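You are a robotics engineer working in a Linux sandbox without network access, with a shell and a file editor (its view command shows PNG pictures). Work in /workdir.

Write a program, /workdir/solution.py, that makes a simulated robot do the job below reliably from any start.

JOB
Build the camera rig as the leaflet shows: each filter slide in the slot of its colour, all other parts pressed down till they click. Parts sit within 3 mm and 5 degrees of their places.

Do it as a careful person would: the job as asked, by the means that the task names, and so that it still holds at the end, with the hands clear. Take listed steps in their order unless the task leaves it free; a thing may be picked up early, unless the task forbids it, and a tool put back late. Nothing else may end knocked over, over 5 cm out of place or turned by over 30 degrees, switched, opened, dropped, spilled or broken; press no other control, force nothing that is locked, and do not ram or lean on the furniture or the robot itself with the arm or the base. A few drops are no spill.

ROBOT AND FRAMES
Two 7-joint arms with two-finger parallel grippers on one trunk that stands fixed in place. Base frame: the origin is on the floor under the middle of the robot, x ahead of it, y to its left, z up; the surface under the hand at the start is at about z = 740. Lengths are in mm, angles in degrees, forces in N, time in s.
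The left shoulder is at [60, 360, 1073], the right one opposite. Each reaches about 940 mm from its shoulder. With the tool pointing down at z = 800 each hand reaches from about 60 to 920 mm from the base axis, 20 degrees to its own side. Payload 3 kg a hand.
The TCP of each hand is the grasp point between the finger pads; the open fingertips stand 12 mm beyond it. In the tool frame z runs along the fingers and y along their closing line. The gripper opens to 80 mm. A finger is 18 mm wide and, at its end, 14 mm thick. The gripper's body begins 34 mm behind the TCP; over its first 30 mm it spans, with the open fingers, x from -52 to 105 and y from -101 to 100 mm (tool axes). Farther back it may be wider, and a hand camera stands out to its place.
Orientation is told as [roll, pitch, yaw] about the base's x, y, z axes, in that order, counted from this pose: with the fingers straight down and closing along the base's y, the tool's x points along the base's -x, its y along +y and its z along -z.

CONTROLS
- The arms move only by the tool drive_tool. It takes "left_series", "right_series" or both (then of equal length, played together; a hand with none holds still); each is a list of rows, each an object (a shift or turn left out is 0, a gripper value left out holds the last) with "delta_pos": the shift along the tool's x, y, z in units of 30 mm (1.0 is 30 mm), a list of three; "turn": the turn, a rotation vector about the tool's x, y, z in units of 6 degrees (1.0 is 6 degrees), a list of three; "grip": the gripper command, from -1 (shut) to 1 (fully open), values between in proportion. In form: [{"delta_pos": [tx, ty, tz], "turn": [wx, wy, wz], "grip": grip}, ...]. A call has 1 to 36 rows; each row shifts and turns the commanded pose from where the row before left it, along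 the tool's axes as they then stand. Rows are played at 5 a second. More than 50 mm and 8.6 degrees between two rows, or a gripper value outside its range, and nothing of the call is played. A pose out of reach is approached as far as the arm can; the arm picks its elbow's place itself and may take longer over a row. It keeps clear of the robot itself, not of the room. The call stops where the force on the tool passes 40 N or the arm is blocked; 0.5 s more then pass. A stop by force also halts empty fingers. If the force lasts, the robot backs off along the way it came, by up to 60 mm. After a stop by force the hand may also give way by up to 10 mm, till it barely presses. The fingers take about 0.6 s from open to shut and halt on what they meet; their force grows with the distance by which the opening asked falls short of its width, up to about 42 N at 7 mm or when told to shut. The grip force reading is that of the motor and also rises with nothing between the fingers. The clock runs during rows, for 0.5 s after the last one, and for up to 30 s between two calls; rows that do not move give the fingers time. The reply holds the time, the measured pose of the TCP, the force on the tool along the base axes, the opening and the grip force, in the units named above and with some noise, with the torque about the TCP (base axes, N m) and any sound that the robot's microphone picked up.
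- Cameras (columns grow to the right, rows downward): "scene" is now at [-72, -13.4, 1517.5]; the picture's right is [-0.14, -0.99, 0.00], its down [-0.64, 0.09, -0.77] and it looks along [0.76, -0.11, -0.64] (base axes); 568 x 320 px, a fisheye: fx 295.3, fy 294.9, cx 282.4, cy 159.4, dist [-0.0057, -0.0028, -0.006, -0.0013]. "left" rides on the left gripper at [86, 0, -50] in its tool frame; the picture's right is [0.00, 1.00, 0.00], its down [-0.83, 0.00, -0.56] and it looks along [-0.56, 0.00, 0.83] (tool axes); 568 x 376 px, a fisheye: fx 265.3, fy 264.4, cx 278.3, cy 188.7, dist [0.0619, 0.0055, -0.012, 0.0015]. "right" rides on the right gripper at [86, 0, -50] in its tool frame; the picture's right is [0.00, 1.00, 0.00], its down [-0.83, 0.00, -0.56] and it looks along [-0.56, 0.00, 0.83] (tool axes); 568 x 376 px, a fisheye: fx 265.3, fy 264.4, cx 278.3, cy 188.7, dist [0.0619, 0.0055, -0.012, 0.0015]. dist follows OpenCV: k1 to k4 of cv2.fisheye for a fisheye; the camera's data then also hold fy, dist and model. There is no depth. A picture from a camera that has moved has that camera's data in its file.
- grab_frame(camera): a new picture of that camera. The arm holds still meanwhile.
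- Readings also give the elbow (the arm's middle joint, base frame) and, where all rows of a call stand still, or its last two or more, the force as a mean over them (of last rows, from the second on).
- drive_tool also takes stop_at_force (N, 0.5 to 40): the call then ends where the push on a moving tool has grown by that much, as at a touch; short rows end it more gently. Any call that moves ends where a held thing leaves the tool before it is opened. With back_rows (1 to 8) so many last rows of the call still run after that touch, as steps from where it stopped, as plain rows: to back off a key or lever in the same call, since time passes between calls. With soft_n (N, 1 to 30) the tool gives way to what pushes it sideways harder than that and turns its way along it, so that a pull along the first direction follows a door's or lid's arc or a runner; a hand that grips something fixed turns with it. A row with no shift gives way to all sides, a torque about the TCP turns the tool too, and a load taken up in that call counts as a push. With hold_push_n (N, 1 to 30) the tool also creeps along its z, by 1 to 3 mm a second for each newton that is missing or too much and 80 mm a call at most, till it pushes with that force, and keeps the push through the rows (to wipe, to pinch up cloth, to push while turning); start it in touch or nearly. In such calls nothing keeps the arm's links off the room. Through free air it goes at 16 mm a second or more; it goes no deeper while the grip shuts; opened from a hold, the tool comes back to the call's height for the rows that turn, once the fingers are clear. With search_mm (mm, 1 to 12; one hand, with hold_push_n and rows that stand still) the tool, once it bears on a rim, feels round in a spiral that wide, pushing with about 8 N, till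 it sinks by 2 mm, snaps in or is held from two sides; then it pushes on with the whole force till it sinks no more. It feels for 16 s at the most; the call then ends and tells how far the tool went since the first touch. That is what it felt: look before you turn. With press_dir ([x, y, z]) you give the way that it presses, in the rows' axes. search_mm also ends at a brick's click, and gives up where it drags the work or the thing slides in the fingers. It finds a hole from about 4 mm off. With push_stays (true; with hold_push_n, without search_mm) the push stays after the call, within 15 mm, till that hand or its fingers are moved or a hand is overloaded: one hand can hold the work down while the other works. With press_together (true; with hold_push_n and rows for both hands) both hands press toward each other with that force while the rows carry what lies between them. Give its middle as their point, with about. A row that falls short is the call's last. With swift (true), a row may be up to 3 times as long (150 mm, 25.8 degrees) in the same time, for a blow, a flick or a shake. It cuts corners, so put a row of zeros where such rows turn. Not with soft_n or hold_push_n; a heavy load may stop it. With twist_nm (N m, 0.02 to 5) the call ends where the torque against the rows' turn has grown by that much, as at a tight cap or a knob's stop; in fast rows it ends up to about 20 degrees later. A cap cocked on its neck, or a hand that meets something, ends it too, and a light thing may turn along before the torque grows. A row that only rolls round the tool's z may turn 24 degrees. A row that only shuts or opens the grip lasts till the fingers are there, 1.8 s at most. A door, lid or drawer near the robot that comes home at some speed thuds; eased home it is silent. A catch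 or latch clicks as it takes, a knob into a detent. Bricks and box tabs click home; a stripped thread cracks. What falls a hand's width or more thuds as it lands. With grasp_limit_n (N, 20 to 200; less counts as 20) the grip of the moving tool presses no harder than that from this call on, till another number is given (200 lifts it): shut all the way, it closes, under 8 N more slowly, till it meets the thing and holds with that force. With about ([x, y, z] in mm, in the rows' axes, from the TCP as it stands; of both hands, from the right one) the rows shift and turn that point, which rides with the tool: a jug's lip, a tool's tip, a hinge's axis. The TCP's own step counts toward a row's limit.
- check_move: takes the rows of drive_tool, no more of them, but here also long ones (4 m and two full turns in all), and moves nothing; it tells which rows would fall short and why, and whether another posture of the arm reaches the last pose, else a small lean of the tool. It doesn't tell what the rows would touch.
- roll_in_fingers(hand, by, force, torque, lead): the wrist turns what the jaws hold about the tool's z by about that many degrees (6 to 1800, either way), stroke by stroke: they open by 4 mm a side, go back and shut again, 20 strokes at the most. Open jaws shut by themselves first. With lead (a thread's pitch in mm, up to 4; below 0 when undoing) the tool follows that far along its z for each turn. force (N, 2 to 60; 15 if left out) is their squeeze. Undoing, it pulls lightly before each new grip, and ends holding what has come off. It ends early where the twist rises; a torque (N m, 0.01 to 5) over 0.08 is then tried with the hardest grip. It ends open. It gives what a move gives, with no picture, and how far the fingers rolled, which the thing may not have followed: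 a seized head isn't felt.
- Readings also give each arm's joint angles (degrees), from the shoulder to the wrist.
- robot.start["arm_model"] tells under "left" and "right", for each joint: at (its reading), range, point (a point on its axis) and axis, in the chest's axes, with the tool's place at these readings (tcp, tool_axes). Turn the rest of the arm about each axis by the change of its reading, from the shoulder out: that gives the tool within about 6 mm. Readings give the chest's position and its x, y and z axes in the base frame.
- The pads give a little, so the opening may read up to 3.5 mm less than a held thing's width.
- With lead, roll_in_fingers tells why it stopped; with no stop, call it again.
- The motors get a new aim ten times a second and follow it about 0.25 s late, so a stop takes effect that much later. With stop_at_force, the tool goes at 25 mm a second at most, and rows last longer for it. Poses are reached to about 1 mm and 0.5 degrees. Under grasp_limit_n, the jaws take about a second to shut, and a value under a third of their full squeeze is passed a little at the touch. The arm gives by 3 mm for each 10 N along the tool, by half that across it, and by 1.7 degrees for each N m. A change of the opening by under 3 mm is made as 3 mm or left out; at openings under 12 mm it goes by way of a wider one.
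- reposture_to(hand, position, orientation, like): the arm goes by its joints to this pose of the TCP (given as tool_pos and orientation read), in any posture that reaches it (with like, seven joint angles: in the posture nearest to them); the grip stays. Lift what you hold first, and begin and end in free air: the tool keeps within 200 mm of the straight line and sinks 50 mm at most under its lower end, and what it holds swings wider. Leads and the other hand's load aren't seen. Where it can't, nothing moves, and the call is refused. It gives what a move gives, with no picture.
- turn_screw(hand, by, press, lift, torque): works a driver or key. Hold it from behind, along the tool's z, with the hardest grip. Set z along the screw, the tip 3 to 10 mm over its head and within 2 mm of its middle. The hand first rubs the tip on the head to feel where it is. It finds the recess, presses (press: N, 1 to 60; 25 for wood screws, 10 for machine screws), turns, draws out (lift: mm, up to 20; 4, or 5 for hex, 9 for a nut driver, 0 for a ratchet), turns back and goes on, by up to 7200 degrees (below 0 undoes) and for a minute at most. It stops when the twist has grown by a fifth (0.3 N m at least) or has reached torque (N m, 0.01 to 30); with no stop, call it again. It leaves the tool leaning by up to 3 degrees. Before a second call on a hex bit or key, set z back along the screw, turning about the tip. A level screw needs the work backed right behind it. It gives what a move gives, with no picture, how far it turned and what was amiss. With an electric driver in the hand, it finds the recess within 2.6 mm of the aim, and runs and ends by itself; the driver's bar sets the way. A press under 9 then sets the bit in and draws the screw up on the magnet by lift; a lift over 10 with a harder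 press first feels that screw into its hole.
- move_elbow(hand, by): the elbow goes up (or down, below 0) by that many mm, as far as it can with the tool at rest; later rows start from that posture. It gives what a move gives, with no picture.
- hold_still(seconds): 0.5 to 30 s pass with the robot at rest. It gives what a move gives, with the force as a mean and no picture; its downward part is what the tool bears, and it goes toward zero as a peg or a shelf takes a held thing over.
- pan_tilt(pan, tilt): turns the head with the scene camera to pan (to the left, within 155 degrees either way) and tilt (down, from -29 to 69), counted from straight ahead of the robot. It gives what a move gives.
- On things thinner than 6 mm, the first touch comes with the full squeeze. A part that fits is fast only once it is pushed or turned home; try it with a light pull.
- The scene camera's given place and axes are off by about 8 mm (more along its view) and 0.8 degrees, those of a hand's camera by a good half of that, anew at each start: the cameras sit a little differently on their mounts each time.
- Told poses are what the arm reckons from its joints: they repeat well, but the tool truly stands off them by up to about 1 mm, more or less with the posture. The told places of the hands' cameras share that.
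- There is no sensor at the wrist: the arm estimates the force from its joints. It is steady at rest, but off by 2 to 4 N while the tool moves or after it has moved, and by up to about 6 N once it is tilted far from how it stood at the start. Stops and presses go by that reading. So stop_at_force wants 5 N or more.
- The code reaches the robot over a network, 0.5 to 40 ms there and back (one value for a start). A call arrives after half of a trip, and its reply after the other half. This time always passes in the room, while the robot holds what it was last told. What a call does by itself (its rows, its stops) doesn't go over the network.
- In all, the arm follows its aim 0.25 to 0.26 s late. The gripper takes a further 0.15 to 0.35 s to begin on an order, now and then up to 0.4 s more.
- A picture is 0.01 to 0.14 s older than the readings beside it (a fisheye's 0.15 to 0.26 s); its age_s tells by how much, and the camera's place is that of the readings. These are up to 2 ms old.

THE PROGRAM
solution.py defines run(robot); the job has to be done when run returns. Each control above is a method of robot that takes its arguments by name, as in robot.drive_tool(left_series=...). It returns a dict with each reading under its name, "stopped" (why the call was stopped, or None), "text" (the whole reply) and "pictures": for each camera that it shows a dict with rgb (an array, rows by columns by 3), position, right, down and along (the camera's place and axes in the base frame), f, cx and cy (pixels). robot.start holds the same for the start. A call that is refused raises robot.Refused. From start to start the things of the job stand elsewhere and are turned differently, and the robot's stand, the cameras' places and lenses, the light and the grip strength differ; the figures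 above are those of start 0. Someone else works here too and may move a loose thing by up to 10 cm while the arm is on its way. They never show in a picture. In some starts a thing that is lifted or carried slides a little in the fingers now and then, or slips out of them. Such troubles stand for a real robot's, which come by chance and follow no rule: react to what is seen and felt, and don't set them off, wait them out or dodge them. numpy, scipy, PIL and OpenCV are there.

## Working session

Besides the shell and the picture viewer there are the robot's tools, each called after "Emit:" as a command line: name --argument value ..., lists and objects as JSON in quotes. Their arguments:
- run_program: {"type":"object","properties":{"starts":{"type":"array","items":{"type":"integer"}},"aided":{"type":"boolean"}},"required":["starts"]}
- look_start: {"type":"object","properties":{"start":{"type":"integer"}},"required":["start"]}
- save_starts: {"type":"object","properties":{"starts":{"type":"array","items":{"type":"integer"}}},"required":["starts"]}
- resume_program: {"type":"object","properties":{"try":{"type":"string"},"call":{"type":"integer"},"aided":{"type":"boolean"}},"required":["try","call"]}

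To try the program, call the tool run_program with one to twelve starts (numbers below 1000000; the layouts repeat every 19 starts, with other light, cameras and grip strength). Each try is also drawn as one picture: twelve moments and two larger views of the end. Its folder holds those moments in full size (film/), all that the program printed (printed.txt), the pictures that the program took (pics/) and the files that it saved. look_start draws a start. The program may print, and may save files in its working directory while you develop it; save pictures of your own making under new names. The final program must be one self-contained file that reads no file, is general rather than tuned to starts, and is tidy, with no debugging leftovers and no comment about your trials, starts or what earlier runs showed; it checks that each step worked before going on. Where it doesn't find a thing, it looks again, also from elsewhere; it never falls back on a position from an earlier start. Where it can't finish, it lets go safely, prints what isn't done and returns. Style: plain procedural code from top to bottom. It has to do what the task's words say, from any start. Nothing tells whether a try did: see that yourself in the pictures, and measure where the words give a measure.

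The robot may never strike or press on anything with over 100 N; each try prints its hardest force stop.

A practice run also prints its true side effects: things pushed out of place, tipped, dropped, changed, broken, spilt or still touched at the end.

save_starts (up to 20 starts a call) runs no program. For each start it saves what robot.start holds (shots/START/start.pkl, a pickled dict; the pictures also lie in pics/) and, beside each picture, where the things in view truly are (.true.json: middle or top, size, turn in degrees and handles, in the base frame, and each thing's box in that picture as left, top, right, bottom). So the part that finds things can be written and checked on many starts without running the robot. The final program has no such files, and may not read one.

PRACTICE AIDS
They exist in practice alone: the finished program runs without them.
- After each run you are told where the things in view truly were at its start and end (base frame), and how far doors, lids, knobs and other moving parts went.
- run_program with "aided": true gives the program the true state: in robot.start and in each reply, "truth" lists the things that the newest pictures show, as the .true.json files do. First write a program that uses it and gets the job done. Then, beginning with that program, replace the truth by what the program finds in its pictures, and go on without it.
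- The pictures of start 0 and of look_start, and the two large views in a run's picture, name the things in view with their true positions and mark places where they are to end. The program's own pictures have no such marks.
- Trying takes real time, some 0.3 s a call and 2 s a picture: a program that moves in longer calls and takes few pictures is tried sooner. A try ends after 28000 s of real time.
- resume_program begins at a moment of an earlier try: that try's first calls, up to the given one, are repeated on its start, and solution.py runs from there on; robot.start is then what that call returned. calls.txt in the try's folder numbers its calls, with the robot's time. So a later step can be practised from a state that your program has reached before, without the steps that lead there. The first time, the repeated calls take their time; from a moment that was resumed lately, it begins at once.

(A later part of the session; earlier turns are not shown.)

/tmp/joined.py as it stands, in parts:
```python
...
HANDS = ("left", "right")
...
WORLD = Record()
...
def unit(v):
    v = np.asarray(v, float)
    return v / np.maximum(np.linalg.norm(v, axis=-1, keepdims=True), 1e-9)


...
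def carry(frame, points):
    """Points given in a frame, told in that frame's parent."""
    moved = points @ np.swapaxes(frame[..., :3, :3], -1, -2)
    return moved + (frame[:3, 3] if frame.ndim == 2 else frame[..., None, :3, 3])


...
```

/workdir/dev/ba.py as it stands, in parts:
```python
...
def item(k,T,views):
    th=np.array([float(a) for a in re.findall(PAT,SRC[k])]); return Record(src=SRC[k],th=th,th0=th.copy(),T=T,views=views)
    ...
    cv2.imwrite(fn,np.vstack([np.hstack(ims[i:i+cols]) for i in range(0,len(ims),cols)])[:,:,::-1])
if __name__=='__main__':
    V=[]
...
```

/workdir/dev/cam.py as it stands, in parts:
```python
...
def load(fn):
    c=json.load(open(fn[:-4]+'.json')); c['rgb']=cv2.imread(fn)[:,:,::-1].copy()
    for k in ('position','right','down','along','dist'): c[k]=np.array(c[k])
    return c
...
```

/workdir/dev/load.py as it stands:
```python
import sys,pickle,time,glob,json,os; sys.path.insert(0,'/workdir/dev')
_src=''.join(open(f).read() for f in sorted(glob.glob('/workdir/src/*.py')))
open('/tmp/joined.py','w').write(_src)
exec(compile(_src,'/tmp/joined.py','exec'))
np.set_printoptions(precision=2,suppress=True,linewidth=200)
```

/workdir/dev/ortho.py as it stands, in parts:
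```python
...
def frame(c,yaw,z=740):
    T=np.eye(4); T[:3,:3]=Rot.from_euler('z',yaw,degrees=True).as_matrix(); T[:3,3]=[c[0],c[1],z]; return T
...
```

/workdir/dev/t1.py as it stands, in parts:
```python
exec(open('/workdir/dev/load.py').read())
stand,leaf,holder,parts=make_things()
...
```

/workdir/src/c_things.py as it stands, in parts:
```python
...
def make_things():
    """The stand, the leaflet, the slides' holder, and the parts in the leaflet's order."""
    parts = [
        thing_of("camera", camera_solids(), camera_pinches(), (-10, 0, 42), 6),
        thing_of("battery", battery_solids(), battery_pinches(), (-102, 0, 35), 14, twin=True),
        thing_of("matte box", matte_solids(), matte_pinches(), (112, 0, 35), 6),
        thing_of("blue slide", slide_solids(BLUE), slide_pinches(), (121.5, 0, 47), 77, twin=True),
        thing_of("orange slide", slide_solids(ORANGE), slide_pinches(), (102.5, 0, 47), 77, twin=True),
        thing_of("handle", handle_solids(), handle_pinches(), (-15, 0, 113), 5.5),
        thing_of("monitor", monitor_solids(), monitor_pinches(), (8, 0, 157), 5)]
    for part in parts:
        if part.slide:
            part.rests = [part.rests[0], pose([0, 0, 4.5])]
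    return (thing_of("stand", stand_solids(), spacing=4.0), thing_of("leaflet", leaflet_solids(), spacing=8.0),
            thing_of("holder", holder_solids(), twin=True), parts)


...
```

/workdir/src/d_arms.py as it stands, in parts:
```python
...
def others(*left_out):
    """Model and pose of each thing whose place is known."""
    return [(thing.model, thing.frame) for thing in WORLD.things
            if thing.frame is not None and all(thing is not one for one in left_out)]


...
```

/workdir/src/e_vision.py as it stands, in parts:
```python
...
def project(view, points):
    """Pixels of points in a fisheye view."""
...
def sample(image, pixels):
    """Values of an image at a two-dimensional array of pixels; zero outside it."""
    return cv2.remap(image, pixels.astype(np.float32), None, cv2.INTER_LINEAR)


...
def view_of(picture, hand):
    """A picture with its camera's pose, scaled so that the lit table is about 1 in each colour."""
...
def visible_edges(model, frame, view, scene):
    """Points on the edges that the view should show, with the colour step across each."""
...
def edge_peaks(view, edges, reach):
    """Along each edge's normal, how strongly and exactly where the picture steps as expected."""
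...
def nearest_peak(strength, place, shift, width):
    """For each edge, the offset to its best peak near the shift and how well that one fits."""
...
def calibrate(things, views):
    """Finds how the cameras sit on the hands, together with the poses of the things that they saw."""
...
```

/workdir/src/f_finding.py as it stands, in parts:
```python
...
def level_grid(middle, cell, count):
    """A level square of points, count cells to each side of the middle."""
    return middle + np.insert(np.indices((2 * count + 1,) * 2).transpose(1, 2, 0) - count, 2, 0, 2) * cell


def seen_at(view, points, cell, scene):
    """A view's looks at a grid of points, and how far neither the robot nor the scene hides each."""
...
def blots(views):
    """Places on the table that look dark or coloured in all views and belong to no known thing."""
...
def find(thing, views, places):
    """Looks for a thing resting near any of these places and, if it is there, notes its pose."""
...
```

View /workdir/dev/a.png

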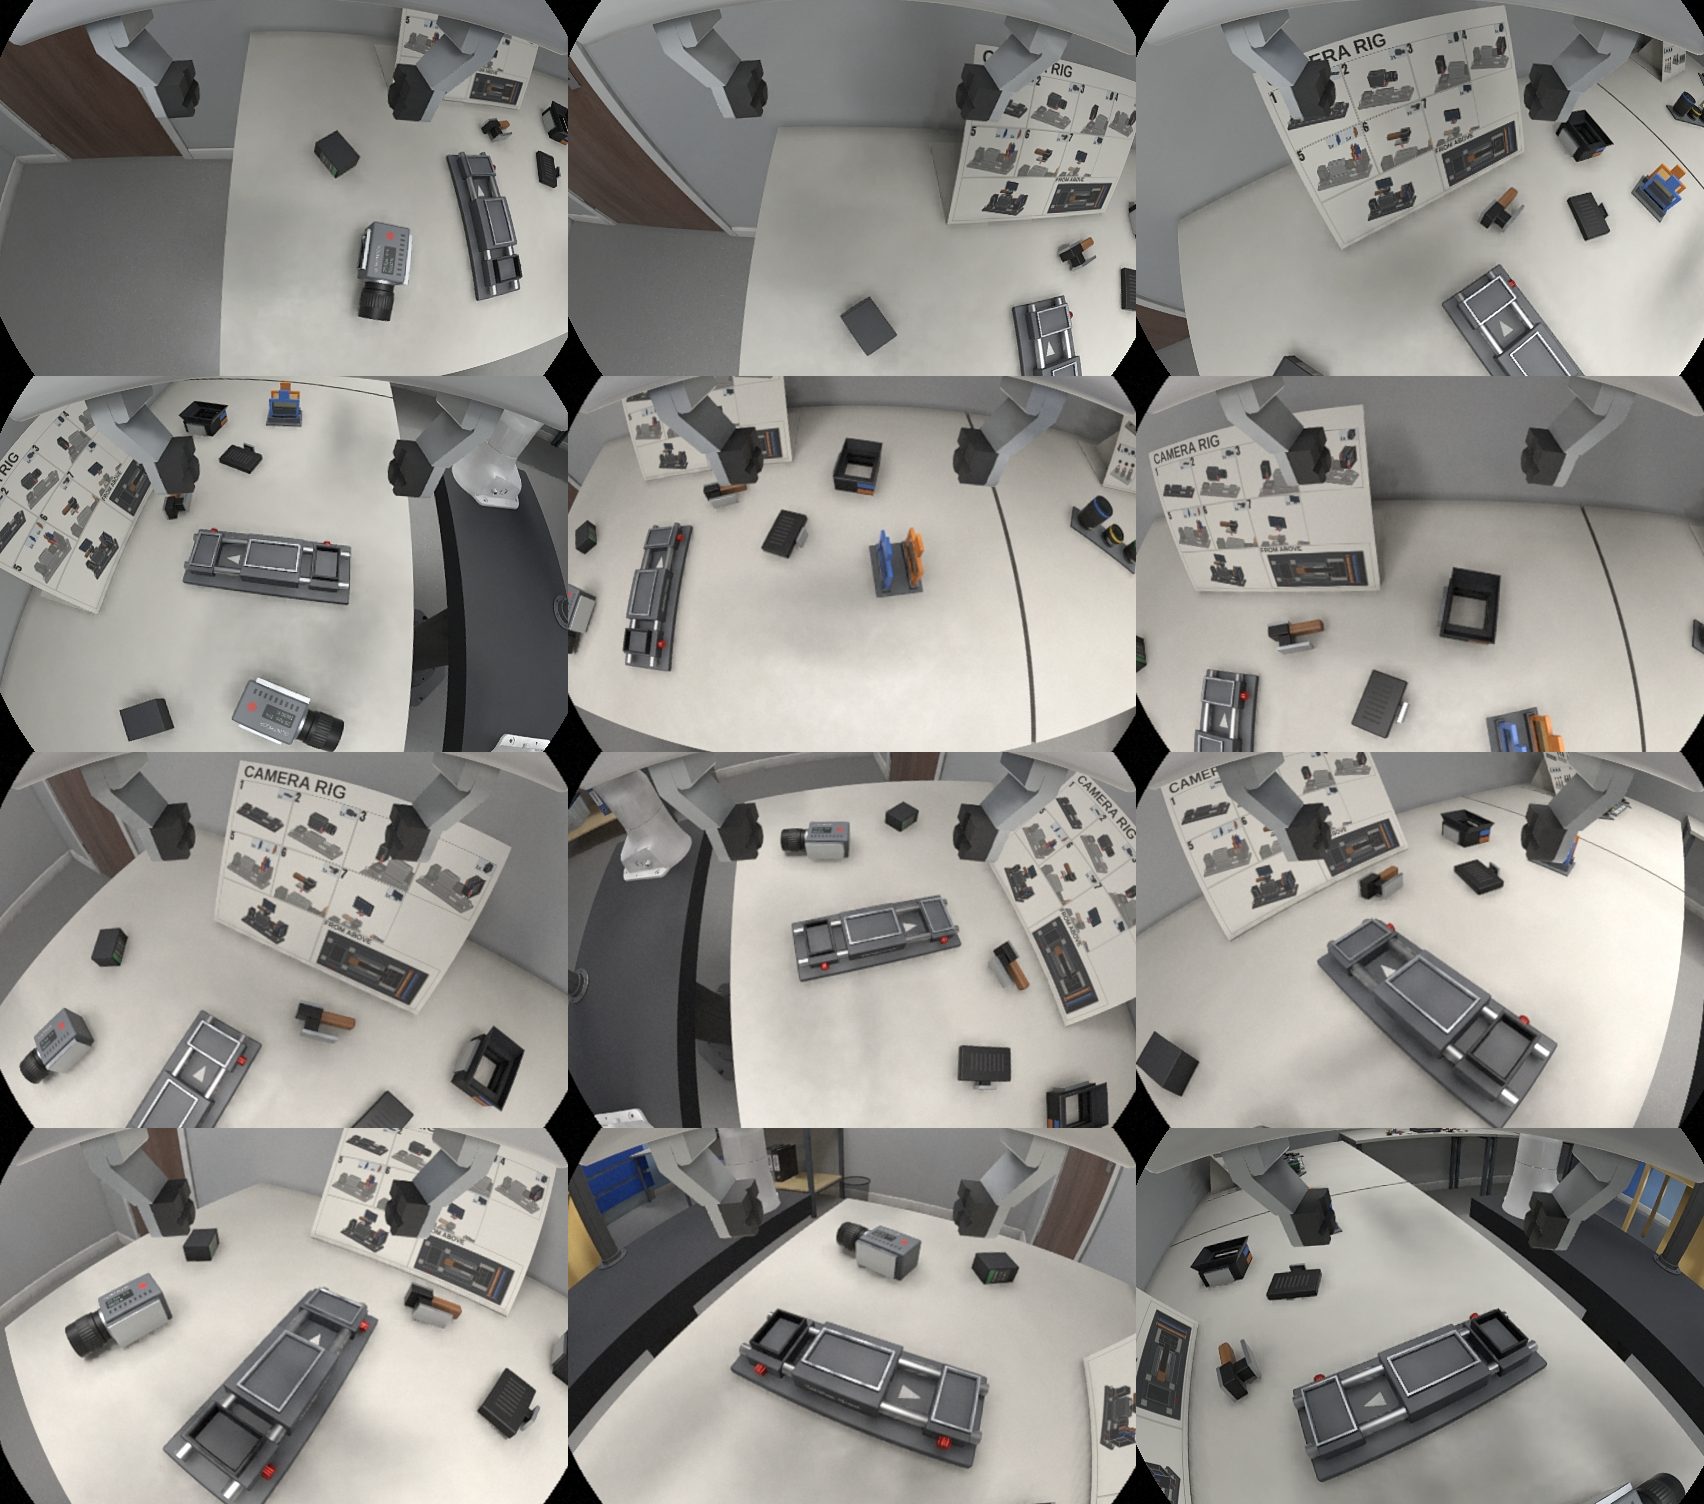

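Emit:
run_program --starts '[2,3,4,5,6,7,8,9,10,11,12,13]' --aided true

```text
start 2: the program ran to its end; ended at 62 s after 50 calls; force stops 0; side effects: none; picture: runs/009_start2/film.png
truly, at the start (base frame, mm): camera table stand middle [545.0, -84.0, 764.0], turned 86.0 degrees; orange filter slide middle [575.0, -430.0, 794.0], turned -83.0 degrees; blue filter slide middle [570.0, -382.0, 794.0], turned -83.0 degrees; box camera middle [468.0, 176.0, 768.0], turned 13.0 degrees; block battery middle [827.0, 175.0, 758.0], turned -25.0 degrees; matte box middle [729.0, -127.0, 767.0], turned 112.0 degrees; carrying handle middle [599.0, 190.0, 756.0], turned -85.0 degrees; field monitor middle [815.0, -447.0, 751.0], turned -10.0 degrees; slotted holder middle [572.0, -406.0, 750.0], turned -83.0 degrees
truly, at the end (base frame, mm): camera table stand middle [545.0, -84.0, 764.0], turned 86.0 degrees; orange filter slide middle [575.0, -430.0, 794.0], turned -83.0 degrees; blue filter slide middle [570.0, -382.0, 794.0], turned -83.0 degrees; box camera middle [468.0, 176.0, 768.0], turned 13.0 degrees; block battery middle [827.0, 175.0, 758.0], turned -25.0 degrees; matte box middle [729.0, -127.0, 767.0], turned 112.0 degrees; carrying handle middle [599.0, 190.0, 756.0], turned -85.0 degrees; field monitor middle [815.0, -447.0, 751.0], turned -10.0 degrees; slotted holder middle [572.0, -406.0, 750.0], turned -83.0 degrees
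8
3
3
62.1

start 3: the program ran to its end; ended at 61 s after 49 calls; force stops 0; side effects: none; picture: runs/009_start3/film.png
truly, at the start (base frame, mm): camera table stand middle [606.0, 27.0, 764.0], turned 42.0 degrees; orange filter slide middle [592.0, -422.0, 794.0], turned -59.0 degrees; blue filter slide middle [568.0, -381.0, 794.0], turned -59.0 degrees; box camera middle [523.0, 316.0, 768.0], turned 54.0 degrees; block battery middle [687.0, 386.0, 758.0], turned 48.0 degrees; matte box middle [475.0, -269.0, 767.0], turned -78.0 degrees; carrying handle middle [675.0, 233.0, 756.0], turned -154.0 degrees; field monitor middle [651.0, -179.0, 751.0], turned 5.0 degrees; slotted holder middle [580.0, -402.0, 750.0], turned -59.0 degrees; leaflet middle [917.0, -25.0, 873.0], turned -91.0 degrees
truly, at the end (base frame, mm): camera table stand middle [606.0, 27.0, 764.0], turned 42.0 degrees; orange filter slide middle [592.0, -422.0, 794.0], turned -59.0 degrees; blue filter slide middle [568.0, -381.0, 794.0], turned -59.0 degrees; box camera middle [523.0, 316.0, 768.0], turned 54.0 degrees; block battery middle [687.0, 386.0, 758.0], turned 48.0 degrees; matte box middle [475.0, -269.0, 767.0], turned -78.0 degrees; carrying handle middle [675.0, 233.0, 756.0], turned -154.0 degrees; field monitor middle [651.0, -179.0, 751.0], turned 5.0 degrees; leaflet middle [917.0, -25.0, 873.0], turned -91.0 degrees; slotted holder middle [580.0, -402.0, 750.0], turned -59.0 degrees
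8
3
3
60.7

start 4: the program ran to its end; ended at 63 s after 51 calls; force stops 0; side effects: none; picture: runs/009_start4/film.png
truly, at the start (base frame, mm): camera table stand middle [616.0, -196.0, 764.0], turned -171.0 degrees; orange filter slide middle [623.0, -547.0, 794.0], turned -77.0 degrees; blue filter slide middle [612.0, -501.0, 794.0], turned -77.0 degrees; box camera middle [630.0, 153.0, 768.0], turned -155.0 degrees; block battery middle [781.0, 312.0, 758.0], turned -42.0 degrees; matte box middle [557.0, -365.0, 767.0], turned -135.0 degrees; carrying handle middle [638.0, -18.0, 756.0], turned 43.0 degrees; field monitor middle [882.0, -314.0, 751.0], turned -100.0 degrees; slotted holder middle [618.0, -524.0, 750.0], turned -77.0 degrees
truly, at the end (base frame, mm): camera table stand middle [616.0, -196.0, 764.0], turned -171.0 degrees; orange filter slide middle [623.0, -547.0, 794.0], turned -77.0 degrees; blue filter slide middle [612.0, -501.0, 794.0], turned -77.0 degrees; box camera middle [630.0, 153.0, 768.0], turned -155.0 degrees; block battery middle [781.0, 312.0, 758.0], turned -42.0 degrees; matte box middle [557.0, -365.0, 767.0], turned -135.0 degrees; carrying handle middle [638.0, -18.0, 756.0], turned 43.0 degrees; field monitor middle [882.0, -314.0, 751.0], turned -100.0 degrees; slotted holder middle [618.0, -524.0, 750.0], turned -77.0 degrees
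8
3
3
63.4

start 5: the program ran to its end; ended at 61 s after 50 calls; force stops 0; side effects: none; picture: runs/009_start5/film.png
truly, at the start (base frame, mm): camera table stand middle [545.0, -57.0, 764.0], turned 174.0 degrees; orange filter slide middle [613.0, -518.0, 794.0], turned -100.0 degrees; blue filter slide middle [621.0, -471.0, 794.0], turned -100.0 degrees; box camera middle [625.0, 269.0, 768.0], turned -162.0 degrees; block battery middle [588.0, 142.0, 758.0], turned 41.0 degrees; matte box middle [461.0, -341.0, 784.0], turned -72.0 degrees; carrying handle middle [719.0, 137.0, 756.0], turned -17.0 degrees; field monitor middle [730.0, -292.0, 751.0], turned -135.0 degrees; slotted holder middle [617.0, -495.0, 750.0], turned -100.0 degrees
truly, at the end (base frame, mm): camera table stand middle [545.0, -57.0, 764.0], turned 174.0 degrees; orange filter slide middle [613.0, -518.0, 794.0], turned -100.0 degrees; blue filter slide middle [621.0, -471.0, 794.0], turned -100.0 degrees; box camera middle [625.0, 269.0, 768.0], turned -162.0 degrees; block battery middle [588.0, 142.0, 758.0], turned 41.0 degrees; matte box middle [461.0, -341.0, 784.0], turned -72.0 degrees; carrying handle middle [719.0, 137.0, 756.0], turned -17.0 degrees; field monitor middle [730.0, -292.0, 751.0], turned -135.0 degrees; slotted holder middle [617.0, -495.0, 750.0], turned -100.0 degrees
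8
3
3
61.5

start 6: the program ran to its end; ended at 63 s after 50 calls; force stops 0; side effects: none; picture: runs/009_start6/film.png
truly, at the start (base frame, mm): camera table stand middle [522.0, 258.0, 764.0], turned -137.0 degrees; orange filter slide middle [675.0, -360.0, 794.0], turned -66.0 degrees; blue filter slide middle [655.0, -316.0, 794.0], turned -66.0 degrees; box camera middle [740.0, 145.0, 768.0], turned 92.0 degrees; block battery middle [619.0, 511.0, 758.0], turned 101.0 degrees; matte box middle [566.0, -46.0, 767.0], turned 56.0 degrees; carrying handle middle [720.0, -45.0, 756.0], turned -139.0 degrees; field monitor middle [725.0, -191.0, 751.0], turned 92.0 degrees; slotted holder middle [665.0, -338.0, 750.0], turned -66.0 degrees
truly, at the end (base frame, mm): camera table stand middle [522.0, 258.0, 764.0], turned -137.0 degrees; orange filter slide middle [675.0, -360.0, 794.0], turned -66.0 degrees; blue filter slide middle [655.0, -316.0, 794.0], turned -66.0 degrees; box camera middle [740.0, 145.0, 768.0], turned 92.0 degrees; block battery middle [619.0, 511.0, 758.0], turned 101.0 degrees; matte box middle [566.0, -46.0, 767.0], turned 56.0 degrees; carrying handle middle [720.0, -45.0, 756.0], turned -139.0 degrees; field monitor middle [725.0, -191.0, 751.0], turned 92.0 degrees
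8
3
3
62.7

start 7: the program ran to its end; ended at 59 s after 50 calls; force stops 0; side effects: none; picture: runs/009_start7/film.png
truly, at the start (base frame, mm): camera table stand middle [531.0, -11.0, 764.0], turned 127.0 degrees; orange filter slide middle [677.0, -411.0, 794.0], turned -85.0 degrees; blue filter slide middle [673.0, -363.0, 794.0], turned -85.0 degrees; box camera middle [560.0, 290.0, 768.0], turned -135.0 degrees; block battery middle [761.0, 213.0, 758.0], turned 171.0 degrees; matte box middle [653.0, -241.0, 767.0], turned -104.0 degrees; carrying handle middle [759.0, 60.0, 756.0], turned -104.0 degrees; field monitor middle [783.0, -187.0, 751.0], turned 147.0 degrees; slotted holder middle [675.0, -387.0, 750.0], turned -85.0 degrees
truly, at the end (base frame, mm): camera table stand middle [531.0, -11.0, 764.0], turned 127.0 degrees; orange filter slide middle [677.0, -411.0, 794.0], turned -85.0 degrees; blue filter slide middle [673.0, -363.0, 794.0], turned -85.0 degrees; box camera middle [560.0, 290.0, 768.0], turned -135.0 degrees; block battery middle [761.0, 213.0, 758.0], turned 171.0 degrees; matte box middle [653.0, -241.0, 767.0], turned -104.0 degrees; carrying handle middle [759.0, 60.0, 756.0], turned -104.0 degrees; field monitor middle [783.0, -187.0, 751.0], turned 147.0 degrees
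8
3
3
59.4

start 8: the program ran to its end; ended at 61 s after 50 calls; force stops 0; side effects: none; picture: runs/009_start8/film.png
truly, at the start (base frame, mm): camera table stand middle [632.0, -9.0, 764.0], turned -91.0 degrees; orange filter slide middle [540.0, -532.0, 794.0], turned -65.0 degrees; blue filter slide middle [520.0, -488.0, 794.0], turned -65.0 degrees; box camera middle [489.0, 312.0, 768.0], turned -15.0 degrees; block battery middle [458.0, 2.0, 758.0], turned -17.0 degrees; matte box middle [569.0, -315.0, 767.0], turned 45.0 degrees; carrying handle middle [758.0, -83.0, 756.0], turned 48.0 degrees; field monitor middle [812.0, -415.0, 751.0], turned 67.0 degrees; slotted holder middle [530.0, -510.0, 750.0], turned -65.0 degrees
truly, at the end (base frame, mm): camera table stand middle [632.0, -9.0, 764.0], turned -91.0 degrees; orange filter slide middle [540.0, -532.0, 794.0], turned -65.0 degrees; blue filter slide middle [520.0, -488.0, 794.0], turned -65.0 degrees; box camera middle [489.0, 312.0, 768.0], turned -15.0 degrees; block battery middle [458.0, 2.0, 758.0], turned -17.0 degrees; matte box middle [569.0, -315.0, 767.0], turned 45.0 degrees; carrying handle middle [758.0, -83.0, 756.0], turned 48.0 degrees; field monitor middle [812.0, -415.0, 751.0], turned 67.0 degrees; leaflet middle [924.0, -100.0, 873.0], turned -90.0 degrees; slotted holder middle [530.0, -510.0, 750.0], turned -65.0 degrees
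8
3
3
61.3

start 9: the program ran to its end; ended at 60 s after 50 calls; force stops 0; side effects: none; picture: runs/009_start9/film.png
truly, at the start (base frame, mm): camera table stand middle [624.0, -23.0, 764.0], turned 117.0 degrees; orange filter slide middle [792.0, -411.0, 794.0], turned -56.0 degrees; blue filter slide middle [766.0, -371.0, 794.0], turned -56.0 degrees; box camera middle [505.0, 235.0, 768.0], turned 88.0 degrees; block battery middle [676.0, 344.0, 758.0], turned -112.0 degrees; matte box middle [471.0, -313.0, 767.0], turned -170.0 degrees; carrying handle middle [937.0, 316.0, 756.0], turned -115.0 degrees; field monitor middle [761.0, -264.0, 751.0], turned -179.0 degrees
truly, at the end (base frame, mm): camera table stand middle [624.0, -23.0, 764.0], turned 117.0 degrees; orange filter slide middle [792.0, -411.0, 794.0], turned -56.0 degrees; blue filter slide middle [766.0, -371.0, 794.0], turned -56.0 degrees; box camera middle [505.0, 235.0, 768.0], turned 88.0 degrees; block battery middle [676.0, 344.0, 758.0], turned -112.0 degrees; matte box middle [471.0, -313.0, 767.0], turned -170.0 degrees; carrying handle middle [937.0, 316.0, 756.0], turned -115.0 degrees; field monitor middle [761.0, -264.0, 751.0], turned -179.0 degrees; leaflet middle [974.0, 0.0, 873.0], turned -90.0 degrees; slotted holder middle [779.0, -391.0, 750.0], turned -56.0 degrees
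8
3
3
59.8

start 10: the program ran to its end; ended at 60 s after 50 calls; force stops 0; side effects: none; picture: runs/009_start10/film.png
truly, at the start (base frame, mm): camera table stand middle [523.0, -61.0, 764.0], turned 159.0 degrees; orange filter slide middle [612.0, -598.0, 794.0], turned -98.0 degrees; blue filter slide middle [618.0, -550.0, 794.0], turned -98.0 degrees; box camera middle [722.0, 177.0, 768.0], turned 3.0 degrees; block battery middle [827.0, 65.0, 758.0], turned -2.0 degrees; matte box middle [397.0, -421.0, 767.0], turned -90.0 degrees; carrying handle middle [811.0, 293.0, 756.0], turned 115.0 degrees; field monitor middle [570.0, -283.0, 751.0], turned 39.0 degrees; leaflet middle [820.0, -215.0, 873.0], turned -92.0 degrees; slotted holder middle [615.0, -574.0, 750.0], turned -98.0 degrees
truly, at the end (base frame, mm): camera table stand middle [523.0, -61.0, 764.0], turned 159.0 degrees; orange filter slide middle [612.0, -598.0, 794.0], turned -98.0 degrees; blue filter slide middle [618.0, -550.0, 794.0], turned -98.0 degrees; box camera middle [722.0, 177.0, 768.0], turned 3.0 degrees; block battery middle [827.0, 65.0, 758.0], turned -2.0 degrees; matte box middle [397.0, -421.0, 767.0], turned -90.0 degrees; carrying handle middle [811.0, 293.0, 756.0], turned 115.0 degrees; field monitor middle [570.0, -283.0, 751.0], turned 39.0 degrees; leaflet middle [820.0, -215.0, 873.0], turned -92.0 degrees; slotted holder middle [615.0, -574.0, 750.0], turned -98.0 degrees
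8
3
3
60.0

start 11: the program ran to its end; ended at 60 s after 49 calls; force stops 0; side effects: none; picture: runs/009_start11/film.png
truly, at the start (base frame, mm): camera table stand middle [643.0, -8.0, 764.0], turned -39.0 degrees; orange filter slide middle [745.0, -396.0, 794.0], turned -88.0 degrees; blue filter slide middle [743.0, -348.0, 794.0], turned -88.0 degrees; box camera middle [530.0, 373.0, 768.0], turned 165.0 degrees; block battery middle [431.0, 98.0, 758.0], turned 131.0 degrees; matte box middle [456.0, -266.0, 767.0], turned -56.0 degrees; carrying handle middle [682.0, 268.0, 756.0], turned 45.0 degrees; field monitor middle [516.0, -518.0, 751.0], turned -100.0 degrees; slotted holder middle [744.0, -372.0, 750.0], turned -88.0 degrees
truly, at the end (base frame, mm): camera table stand middle [643.0, -8.0, 764.0], turned -39.0 degrees; orange filter slide middle [745.0, -396.0, 794.0], turned -88.0 degrees; blue filter slide middle [743.0, -348.0, 794.0], turned -88.0 degrees; box camera middle [530.0, 373.0, 768.0], turned 165.0 degrees; block battery middle [431.0, 98.0, 758.0], turned 131.0 degrees; matte box middle [456.0, -266.0, 767.0], turned -56.0 degrees; carrying handle middle [682.0, 268.0, 756.0], turned 45.0 degrees; field monitor middle [516.0, -518.0, 751.0], turned -100.0 degrees; leaflet middle [920.0, 18.0, 873.0], turned -93.0 degrees; slotted holder middle [744.0, -372.0, 750.0], turned -88.0 degrees
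8
3
3
59.6

start 12: the program ran to its end; ended at 63 s after 50 calls; force stops 0; side effects: none; picture: runs/009_start12/film.png
truly, at the start (base frame, mm): camera table stand middle [529.0, -86.0, 764.0], turned -45.0 degrees; orange filter slide middle [559.0, -439.0, 794.0], turned -78.0 degrees; blue filter slide middle [550.0, -392.0, 794.0], turned -78.0 degrees; box camera middle [604.0, 155.0, 768.0], turned 91.0 degrees; block battery middle [834.0, 295.0, 758.0], turned 66.0 degrees; matte box middle [574.0, -293.0, 784.0], turned -109.0 degrees; carrying handle middle [462.0, 256.0, 756.0], turned -96.0 degrees; field monitor middle [692.0, -433.0, 751.0], turned -3.0 degrees; slotted holder middle [554.0, -415.0, 750.0], turned -78.0 degrees; leaflet middle [843.0, 5.0, 873.0], turned -90.0 degrees
truly, at the end (base frame, mm): camera table stand middle [529.0, -86.0, 764.0], turned -45.0 degrees; orange filter slide middle [559.0, -439.0, 794.0], turned -78.0 degrees; blue filter slide middle [550.0, -392.0, 794.0], turned -78.0 degrees; box camera middle [604.0, 155.0, 768.0], turned 91.0 degrees; block battery middle [834.0, 295.0, 758.0], turned 66.0 degrees; matte box middle [574.0, -293.0, 784.0], turned -109.0 degrees; carrying handle middle [462.0, 256.0, 756.0], turned -96.0 degrees; field monitor middle [692.0, -433.0, 751.0], turned -3.0 degrees; slotted holder middle [554.0, -415.0, 750.0], turned -78.0 degrees; leaflet middle [843.0, 5.0, 873.0], turned -90.0 degrees
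8
3
3
63.0

start 13: the program ran to its end; ended at 63 s after 50 calls; force stops 0; side effects: none; picture: runs/009_start13/film.png
truly, at the start (base frame, mm): camera table stand middle [667.0, -49.0, 764.0], turned -124.0 degrees; orange filter slide middle [638.0, -313.0, 794.0], turned -87.0 degrees; blue filter slide middle [636.0, -265.0, 794.0], turned -87.0 degrees; box camera middle [562.0, 426.0, 768.0], turned 53.0 degrees; block battery middle [685.0, 232.0, 758.0], turned 23.0 degrees; matte box middle [953.0, -269.0, 767.0], turned 12.0 degrees; carrying handle middle [839.0, 270.0, 756.0], turned -24.0 degrees; field monitor middle [869.0, -93.0, 751.0], turned -64.0 degrees; slotted holder middle [637.0, -289.0, 750.0], turned -87.0 degrees
truly, at the end (base frame, mm): camera table stand middle [667.0, -49.0, 764.0], turned -124.0 degrees; orange filter slide middle [638.0, -313.0, 794.0], turned -87.0 degrees; blue filter slide middle [636.0, -265.0, 794.0], turned -87.0 degrees; box camera middle [562.0, 426.0, 768.0], turned 53.0 degrees; block battery middle [685.0, 232.0, 758.0], turned 23.0 degrees; matte box middle [953.0, -269.0, 767.0], turned 12.0 degrees; carrying handle middle [839.0, 270.0, 756.0], turned -24.0 degrees; field monitor middle [869.0, -93.0, 751.0], turned -64.0 degrees; slotted holder middle [637.0, -289.0, 750.0], turned -87.0 degrees; leaflet middle [1024.0, 50.0, 873.0], turned -90.0 degrees
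8
3
3
63.3
```

```bash
cd /workdir && cat > dev/tsurvey.py <<'EOF'
exec(open('/workdir/dev/load.py').read())
NAMES={'stand':'camera table stand','camera':'box camera','battery':'block battery','matte box':'matte box','blue slide':'blue filter slide','orange slide':'orange filter slide','handle':'carrying handle','monitor':'field monitor','holder':'slotted holder','leaflet':'leaflet'}
def overlay(v,things,s=2):
    im=(255*np.clip(v.smooth*0.85,0,1)**0.7*(0.6+0.4*v.valid[...,None])).astype(np.uint8)
    im=cv2.resize(im,None,fx=s,fy=s,interpolation=cv2.INTER_CUBIC)
    for t in things:
        if t.frame is None: continue
        e=visible_edges(t.model,t.frame,v,others(t))
        if not len(e.pixels): continue
        _,q=nearest_peak(*edge_peaks(v,e,4),np.zeros(len(e.pixels)),1)
        for p,g in zip(e.pixels,q): cv2.circle(im,tuple(np.round(((p+.5)*s-.5)*16).astype(int)),10,(0,255,0) if g>0.4 else (255,0,0),-1,cv2.LINE_AA,4)
    return im[::-1,::-1]
def sheet(ims,cols,fn):
    ims=list(ims)
    while len(ims)%cols: ims.append(ims[0]*0)
    cv2.imwrite(fn,np.vstack([np.hstack(ims[i:i+cols]) for i in range(0,len(ims),cols)])[:,:,::-1])
def setup(run):
    L=pickle.load(open(run+'/log.pkl','rb'))
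    WORLD.table=740.; WORLD.held={h:None for h in HANDS}; WORLD.mounts={h:np.zeros(6) for h in HANDS}
    stand,leaf,holder,P=make_things(); WORLD.things=[stand,leaf,P[3],P[4],P[0],P[2],holder,P[6],P[5],P[1]]
    V=[]
    for h,pic,st,tr in L: WORLD.state=st; V.append(view_of(pic,h))
    T={t['name']:t for l in L for t in l[3]}
    return V,T
def report(t,T):
    if t.frame is None: return '%s NOT FOUND'%t.name
    tr=T[NAMES[t.name]]; c=carry(t.frame,t.model.middle)
    return '%-12s d %s up %s yawx %.0f true yaw %.0f'%(t.name,(c-tr['centre']).round(1),t.frame[2,:3].round(2),np.degrees(np.arctan2(t.frame[1,0],t.frame[0,0])),tr['yaw'])
if __name__=='__main__':
  _lk=likeness; _fit=fit; RES=[]
  def fit(*a,**k):
      r=_fit(*a,**k); RES.append([r[1]]); return r
  def likeness(th,fr,v,cells=30,shifts=0):
      r=_lk(th,fr,v,cells,shifts)
      if not shifts and RES: RES[-1].append(r[0].item())
      return r
  for run in sys.argv[1:]:
    t0=time.time(); V,T=setup(run); print('==',run,len(V),round(time.time()-t0,1))
    for t in WORLD.things:
        t0=time.time(); B=blots(V[:8]); t1=time.time(); RES.clear(); find(t,V[:8],B)
        print(len(B),'%.1f %.1f'%(t1-t0,time.time()-t1),report(t,T),' '.join('%.2f/%.2f'%(b,a) for a,b in RES))
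    t0=time.time(); calibrate([t for t in WORLD.things if t.frame is not None and t.name!='leaflet'],V); print(WORLD.mounts,time.time()-t0)
    for t in WORLD.things: print('    ',report(t,T))
    sheet([overlay(v,WORLD.things,1) for v in V[:12]],3,'dev/a.png')
EOF
python3 dev/tsurvey.py runs/008_start0
```

```text
== runs/008_start0 14 1.3
24 0.1 4.4 stand        d [-0.1  5.5 -4.3] up [ 0.02 -0.    1.  ] yawx 2 true yaw 3 0.88/0.38 0.85/0.25 0.85/0.05
24 0.2 2.3 leaflet NOT FOUND 0.32/0.03 0.50/0.04 0.46/0.02 0.54/0.03 0.08/0.00 0.54/0.07
24 0.2 2.7 blue slide   d [-4.1 14.3 -3.3] up [ 0. -0.  1.] yawx 108 true yaw -83 0.67/0.18 0.57/0.16 0.38/0.07 0.48/0.10 0.45/0.12 0.53/0.08
24 0.2 2.1 orange slide NOT FOUND 0.61/0.31
24 0.2 16.2 camera       d [ 431.9 -379.8   13.6] up [ 0.02  0.48 -0.88] yawx -93 true yaw 168 0.87/0.16 0.87/0.19 0.87/0.16 0.86/0.16 0.85/0.15 0.84/0.15
24 0.2 21.0 matte box    d [-0.3  2.5 -3.3] up [1.   0.01 0.  ] yawx -9 true yaw 79 0.91/0.44 0.88/0.43 0.88/0.04 0.88/0.02 0.92/0.04 0.89/0.03
24 0.3 2.3 holder       d [-731.2  177.2   -1.9] up [ 0. -0.  1.] yawx -0 true yaw -83 0.92/0.14 0.92/0.19 0.92/0.10 0.93/0.12 0.83/0.15 0.92/0.08
24 0.3 5.3 monitor      d [-0.5  2.3 -2.3] up [ 0.01  1.   -0.09] yawx 161 true yaw 161 0.94/0.61 0.93/0.46 0.93/0.12 0.90/0.08 0.87/0.26 0.92/0.11
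24 0.3 6.0 handle       d [-1.6  1.2 -0.4] up [ 0.09  1.   -0.01] yawx 106 true yaw 106 0.82/0.50 0.74/0.24 0.81/0.05 0.83/0.15 0.81/0.11
24 0.2 3.6 battery      d [-4.7  2.4 -0.7] up [-1.    0.02 -0.01] yawx -37 true yaw -146 0.94/0.47 0.93/0.46 0.91/0.04 0.92/0.19 0.93/0.22 0.92/0.12
{'left': array([ 5.  ,  2.63, -1.61, -0.38, -0.76, -0.52]), 'right': array([ 1.08, -0.89, -0.23, -0.1 , -0.37, -0.03])} 3.643606185913086
     stand        d [-0.3  1.3 -0.2] up [0. 0. 1.] yawx 3 true yaw 3
     leaflet NOT FOUND
     blue slide   d [-2.3 13.1  3.6] up [ 0.   -0.03  1.  ] yawx 104 true yaw -83
     orange slide NOT FOUND
     camera       d [ 430.6 -382.4   15.8] up [ 0.15  0.47 -0.87] yawx -97 true yaw 168
     matte box    d [-0.1  0.4 -2.7] up [1.   0.   0.02] yawx 64 true yaw 79
     holder       d [-747.3  156.9    2.3] up [-0.01 -0.01  1.  ] yawx 1 true yaw -83
     monitor      d [-0.4  0.2 -2.2] up [-0.    1.   -0.08] yawx 161 true yaw 161
     handle       d [-0.7  0.1 -1.6] up [0.1  0.99 0.01] yawx 106 true yaw 106
     battery      d [-1.   1.  -1.3] up [-1.    0.01  0.01] yawx -94 true yaw -146
```

```bash
cd /workdir && cat > dev/t1.py <<'EOF'
exec(open('/workdir/dev/tsurvey.py').read().split("if __name__")[0])
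ims=[]
for run in ['runs/008_start0','runs/009_start4','runs/009_start6','runs/009_start10','runs/009_start13']:
    V,T=setup(run); views=V[:8]
    points = level_grid(np.array([700, 0, WORLD.table + 8]), 4.0, 190)
    marks, counts,S,mx = np.ones(points.shape[:2]), 0,0,0
    for view in views:
        seen, known = seen_at(view, points, 4.0, others())
        known &= unit(points - view.frame[:3, 3])[..., 2] < -0.5
        marks, counts = np.minimum(marks, np.where(known, np.linalg.norm(seen, axis=2), 1)), counts + known
        S=S+sample(view.smooth,project(view,points))*known[...,None]
    ims.append(np.vstack([np.clip(S/np.maximum(counts,1)[...,None]*220,0,255)[::-1,::-1],np.dstack([marks*255]*2+[counts*40])[::-1,::-1]]).astype(np.uint8))
sheet(ims,5,'dev/a.png')
EOF
python3 dev/t1.py
```

```text
(no output)
```

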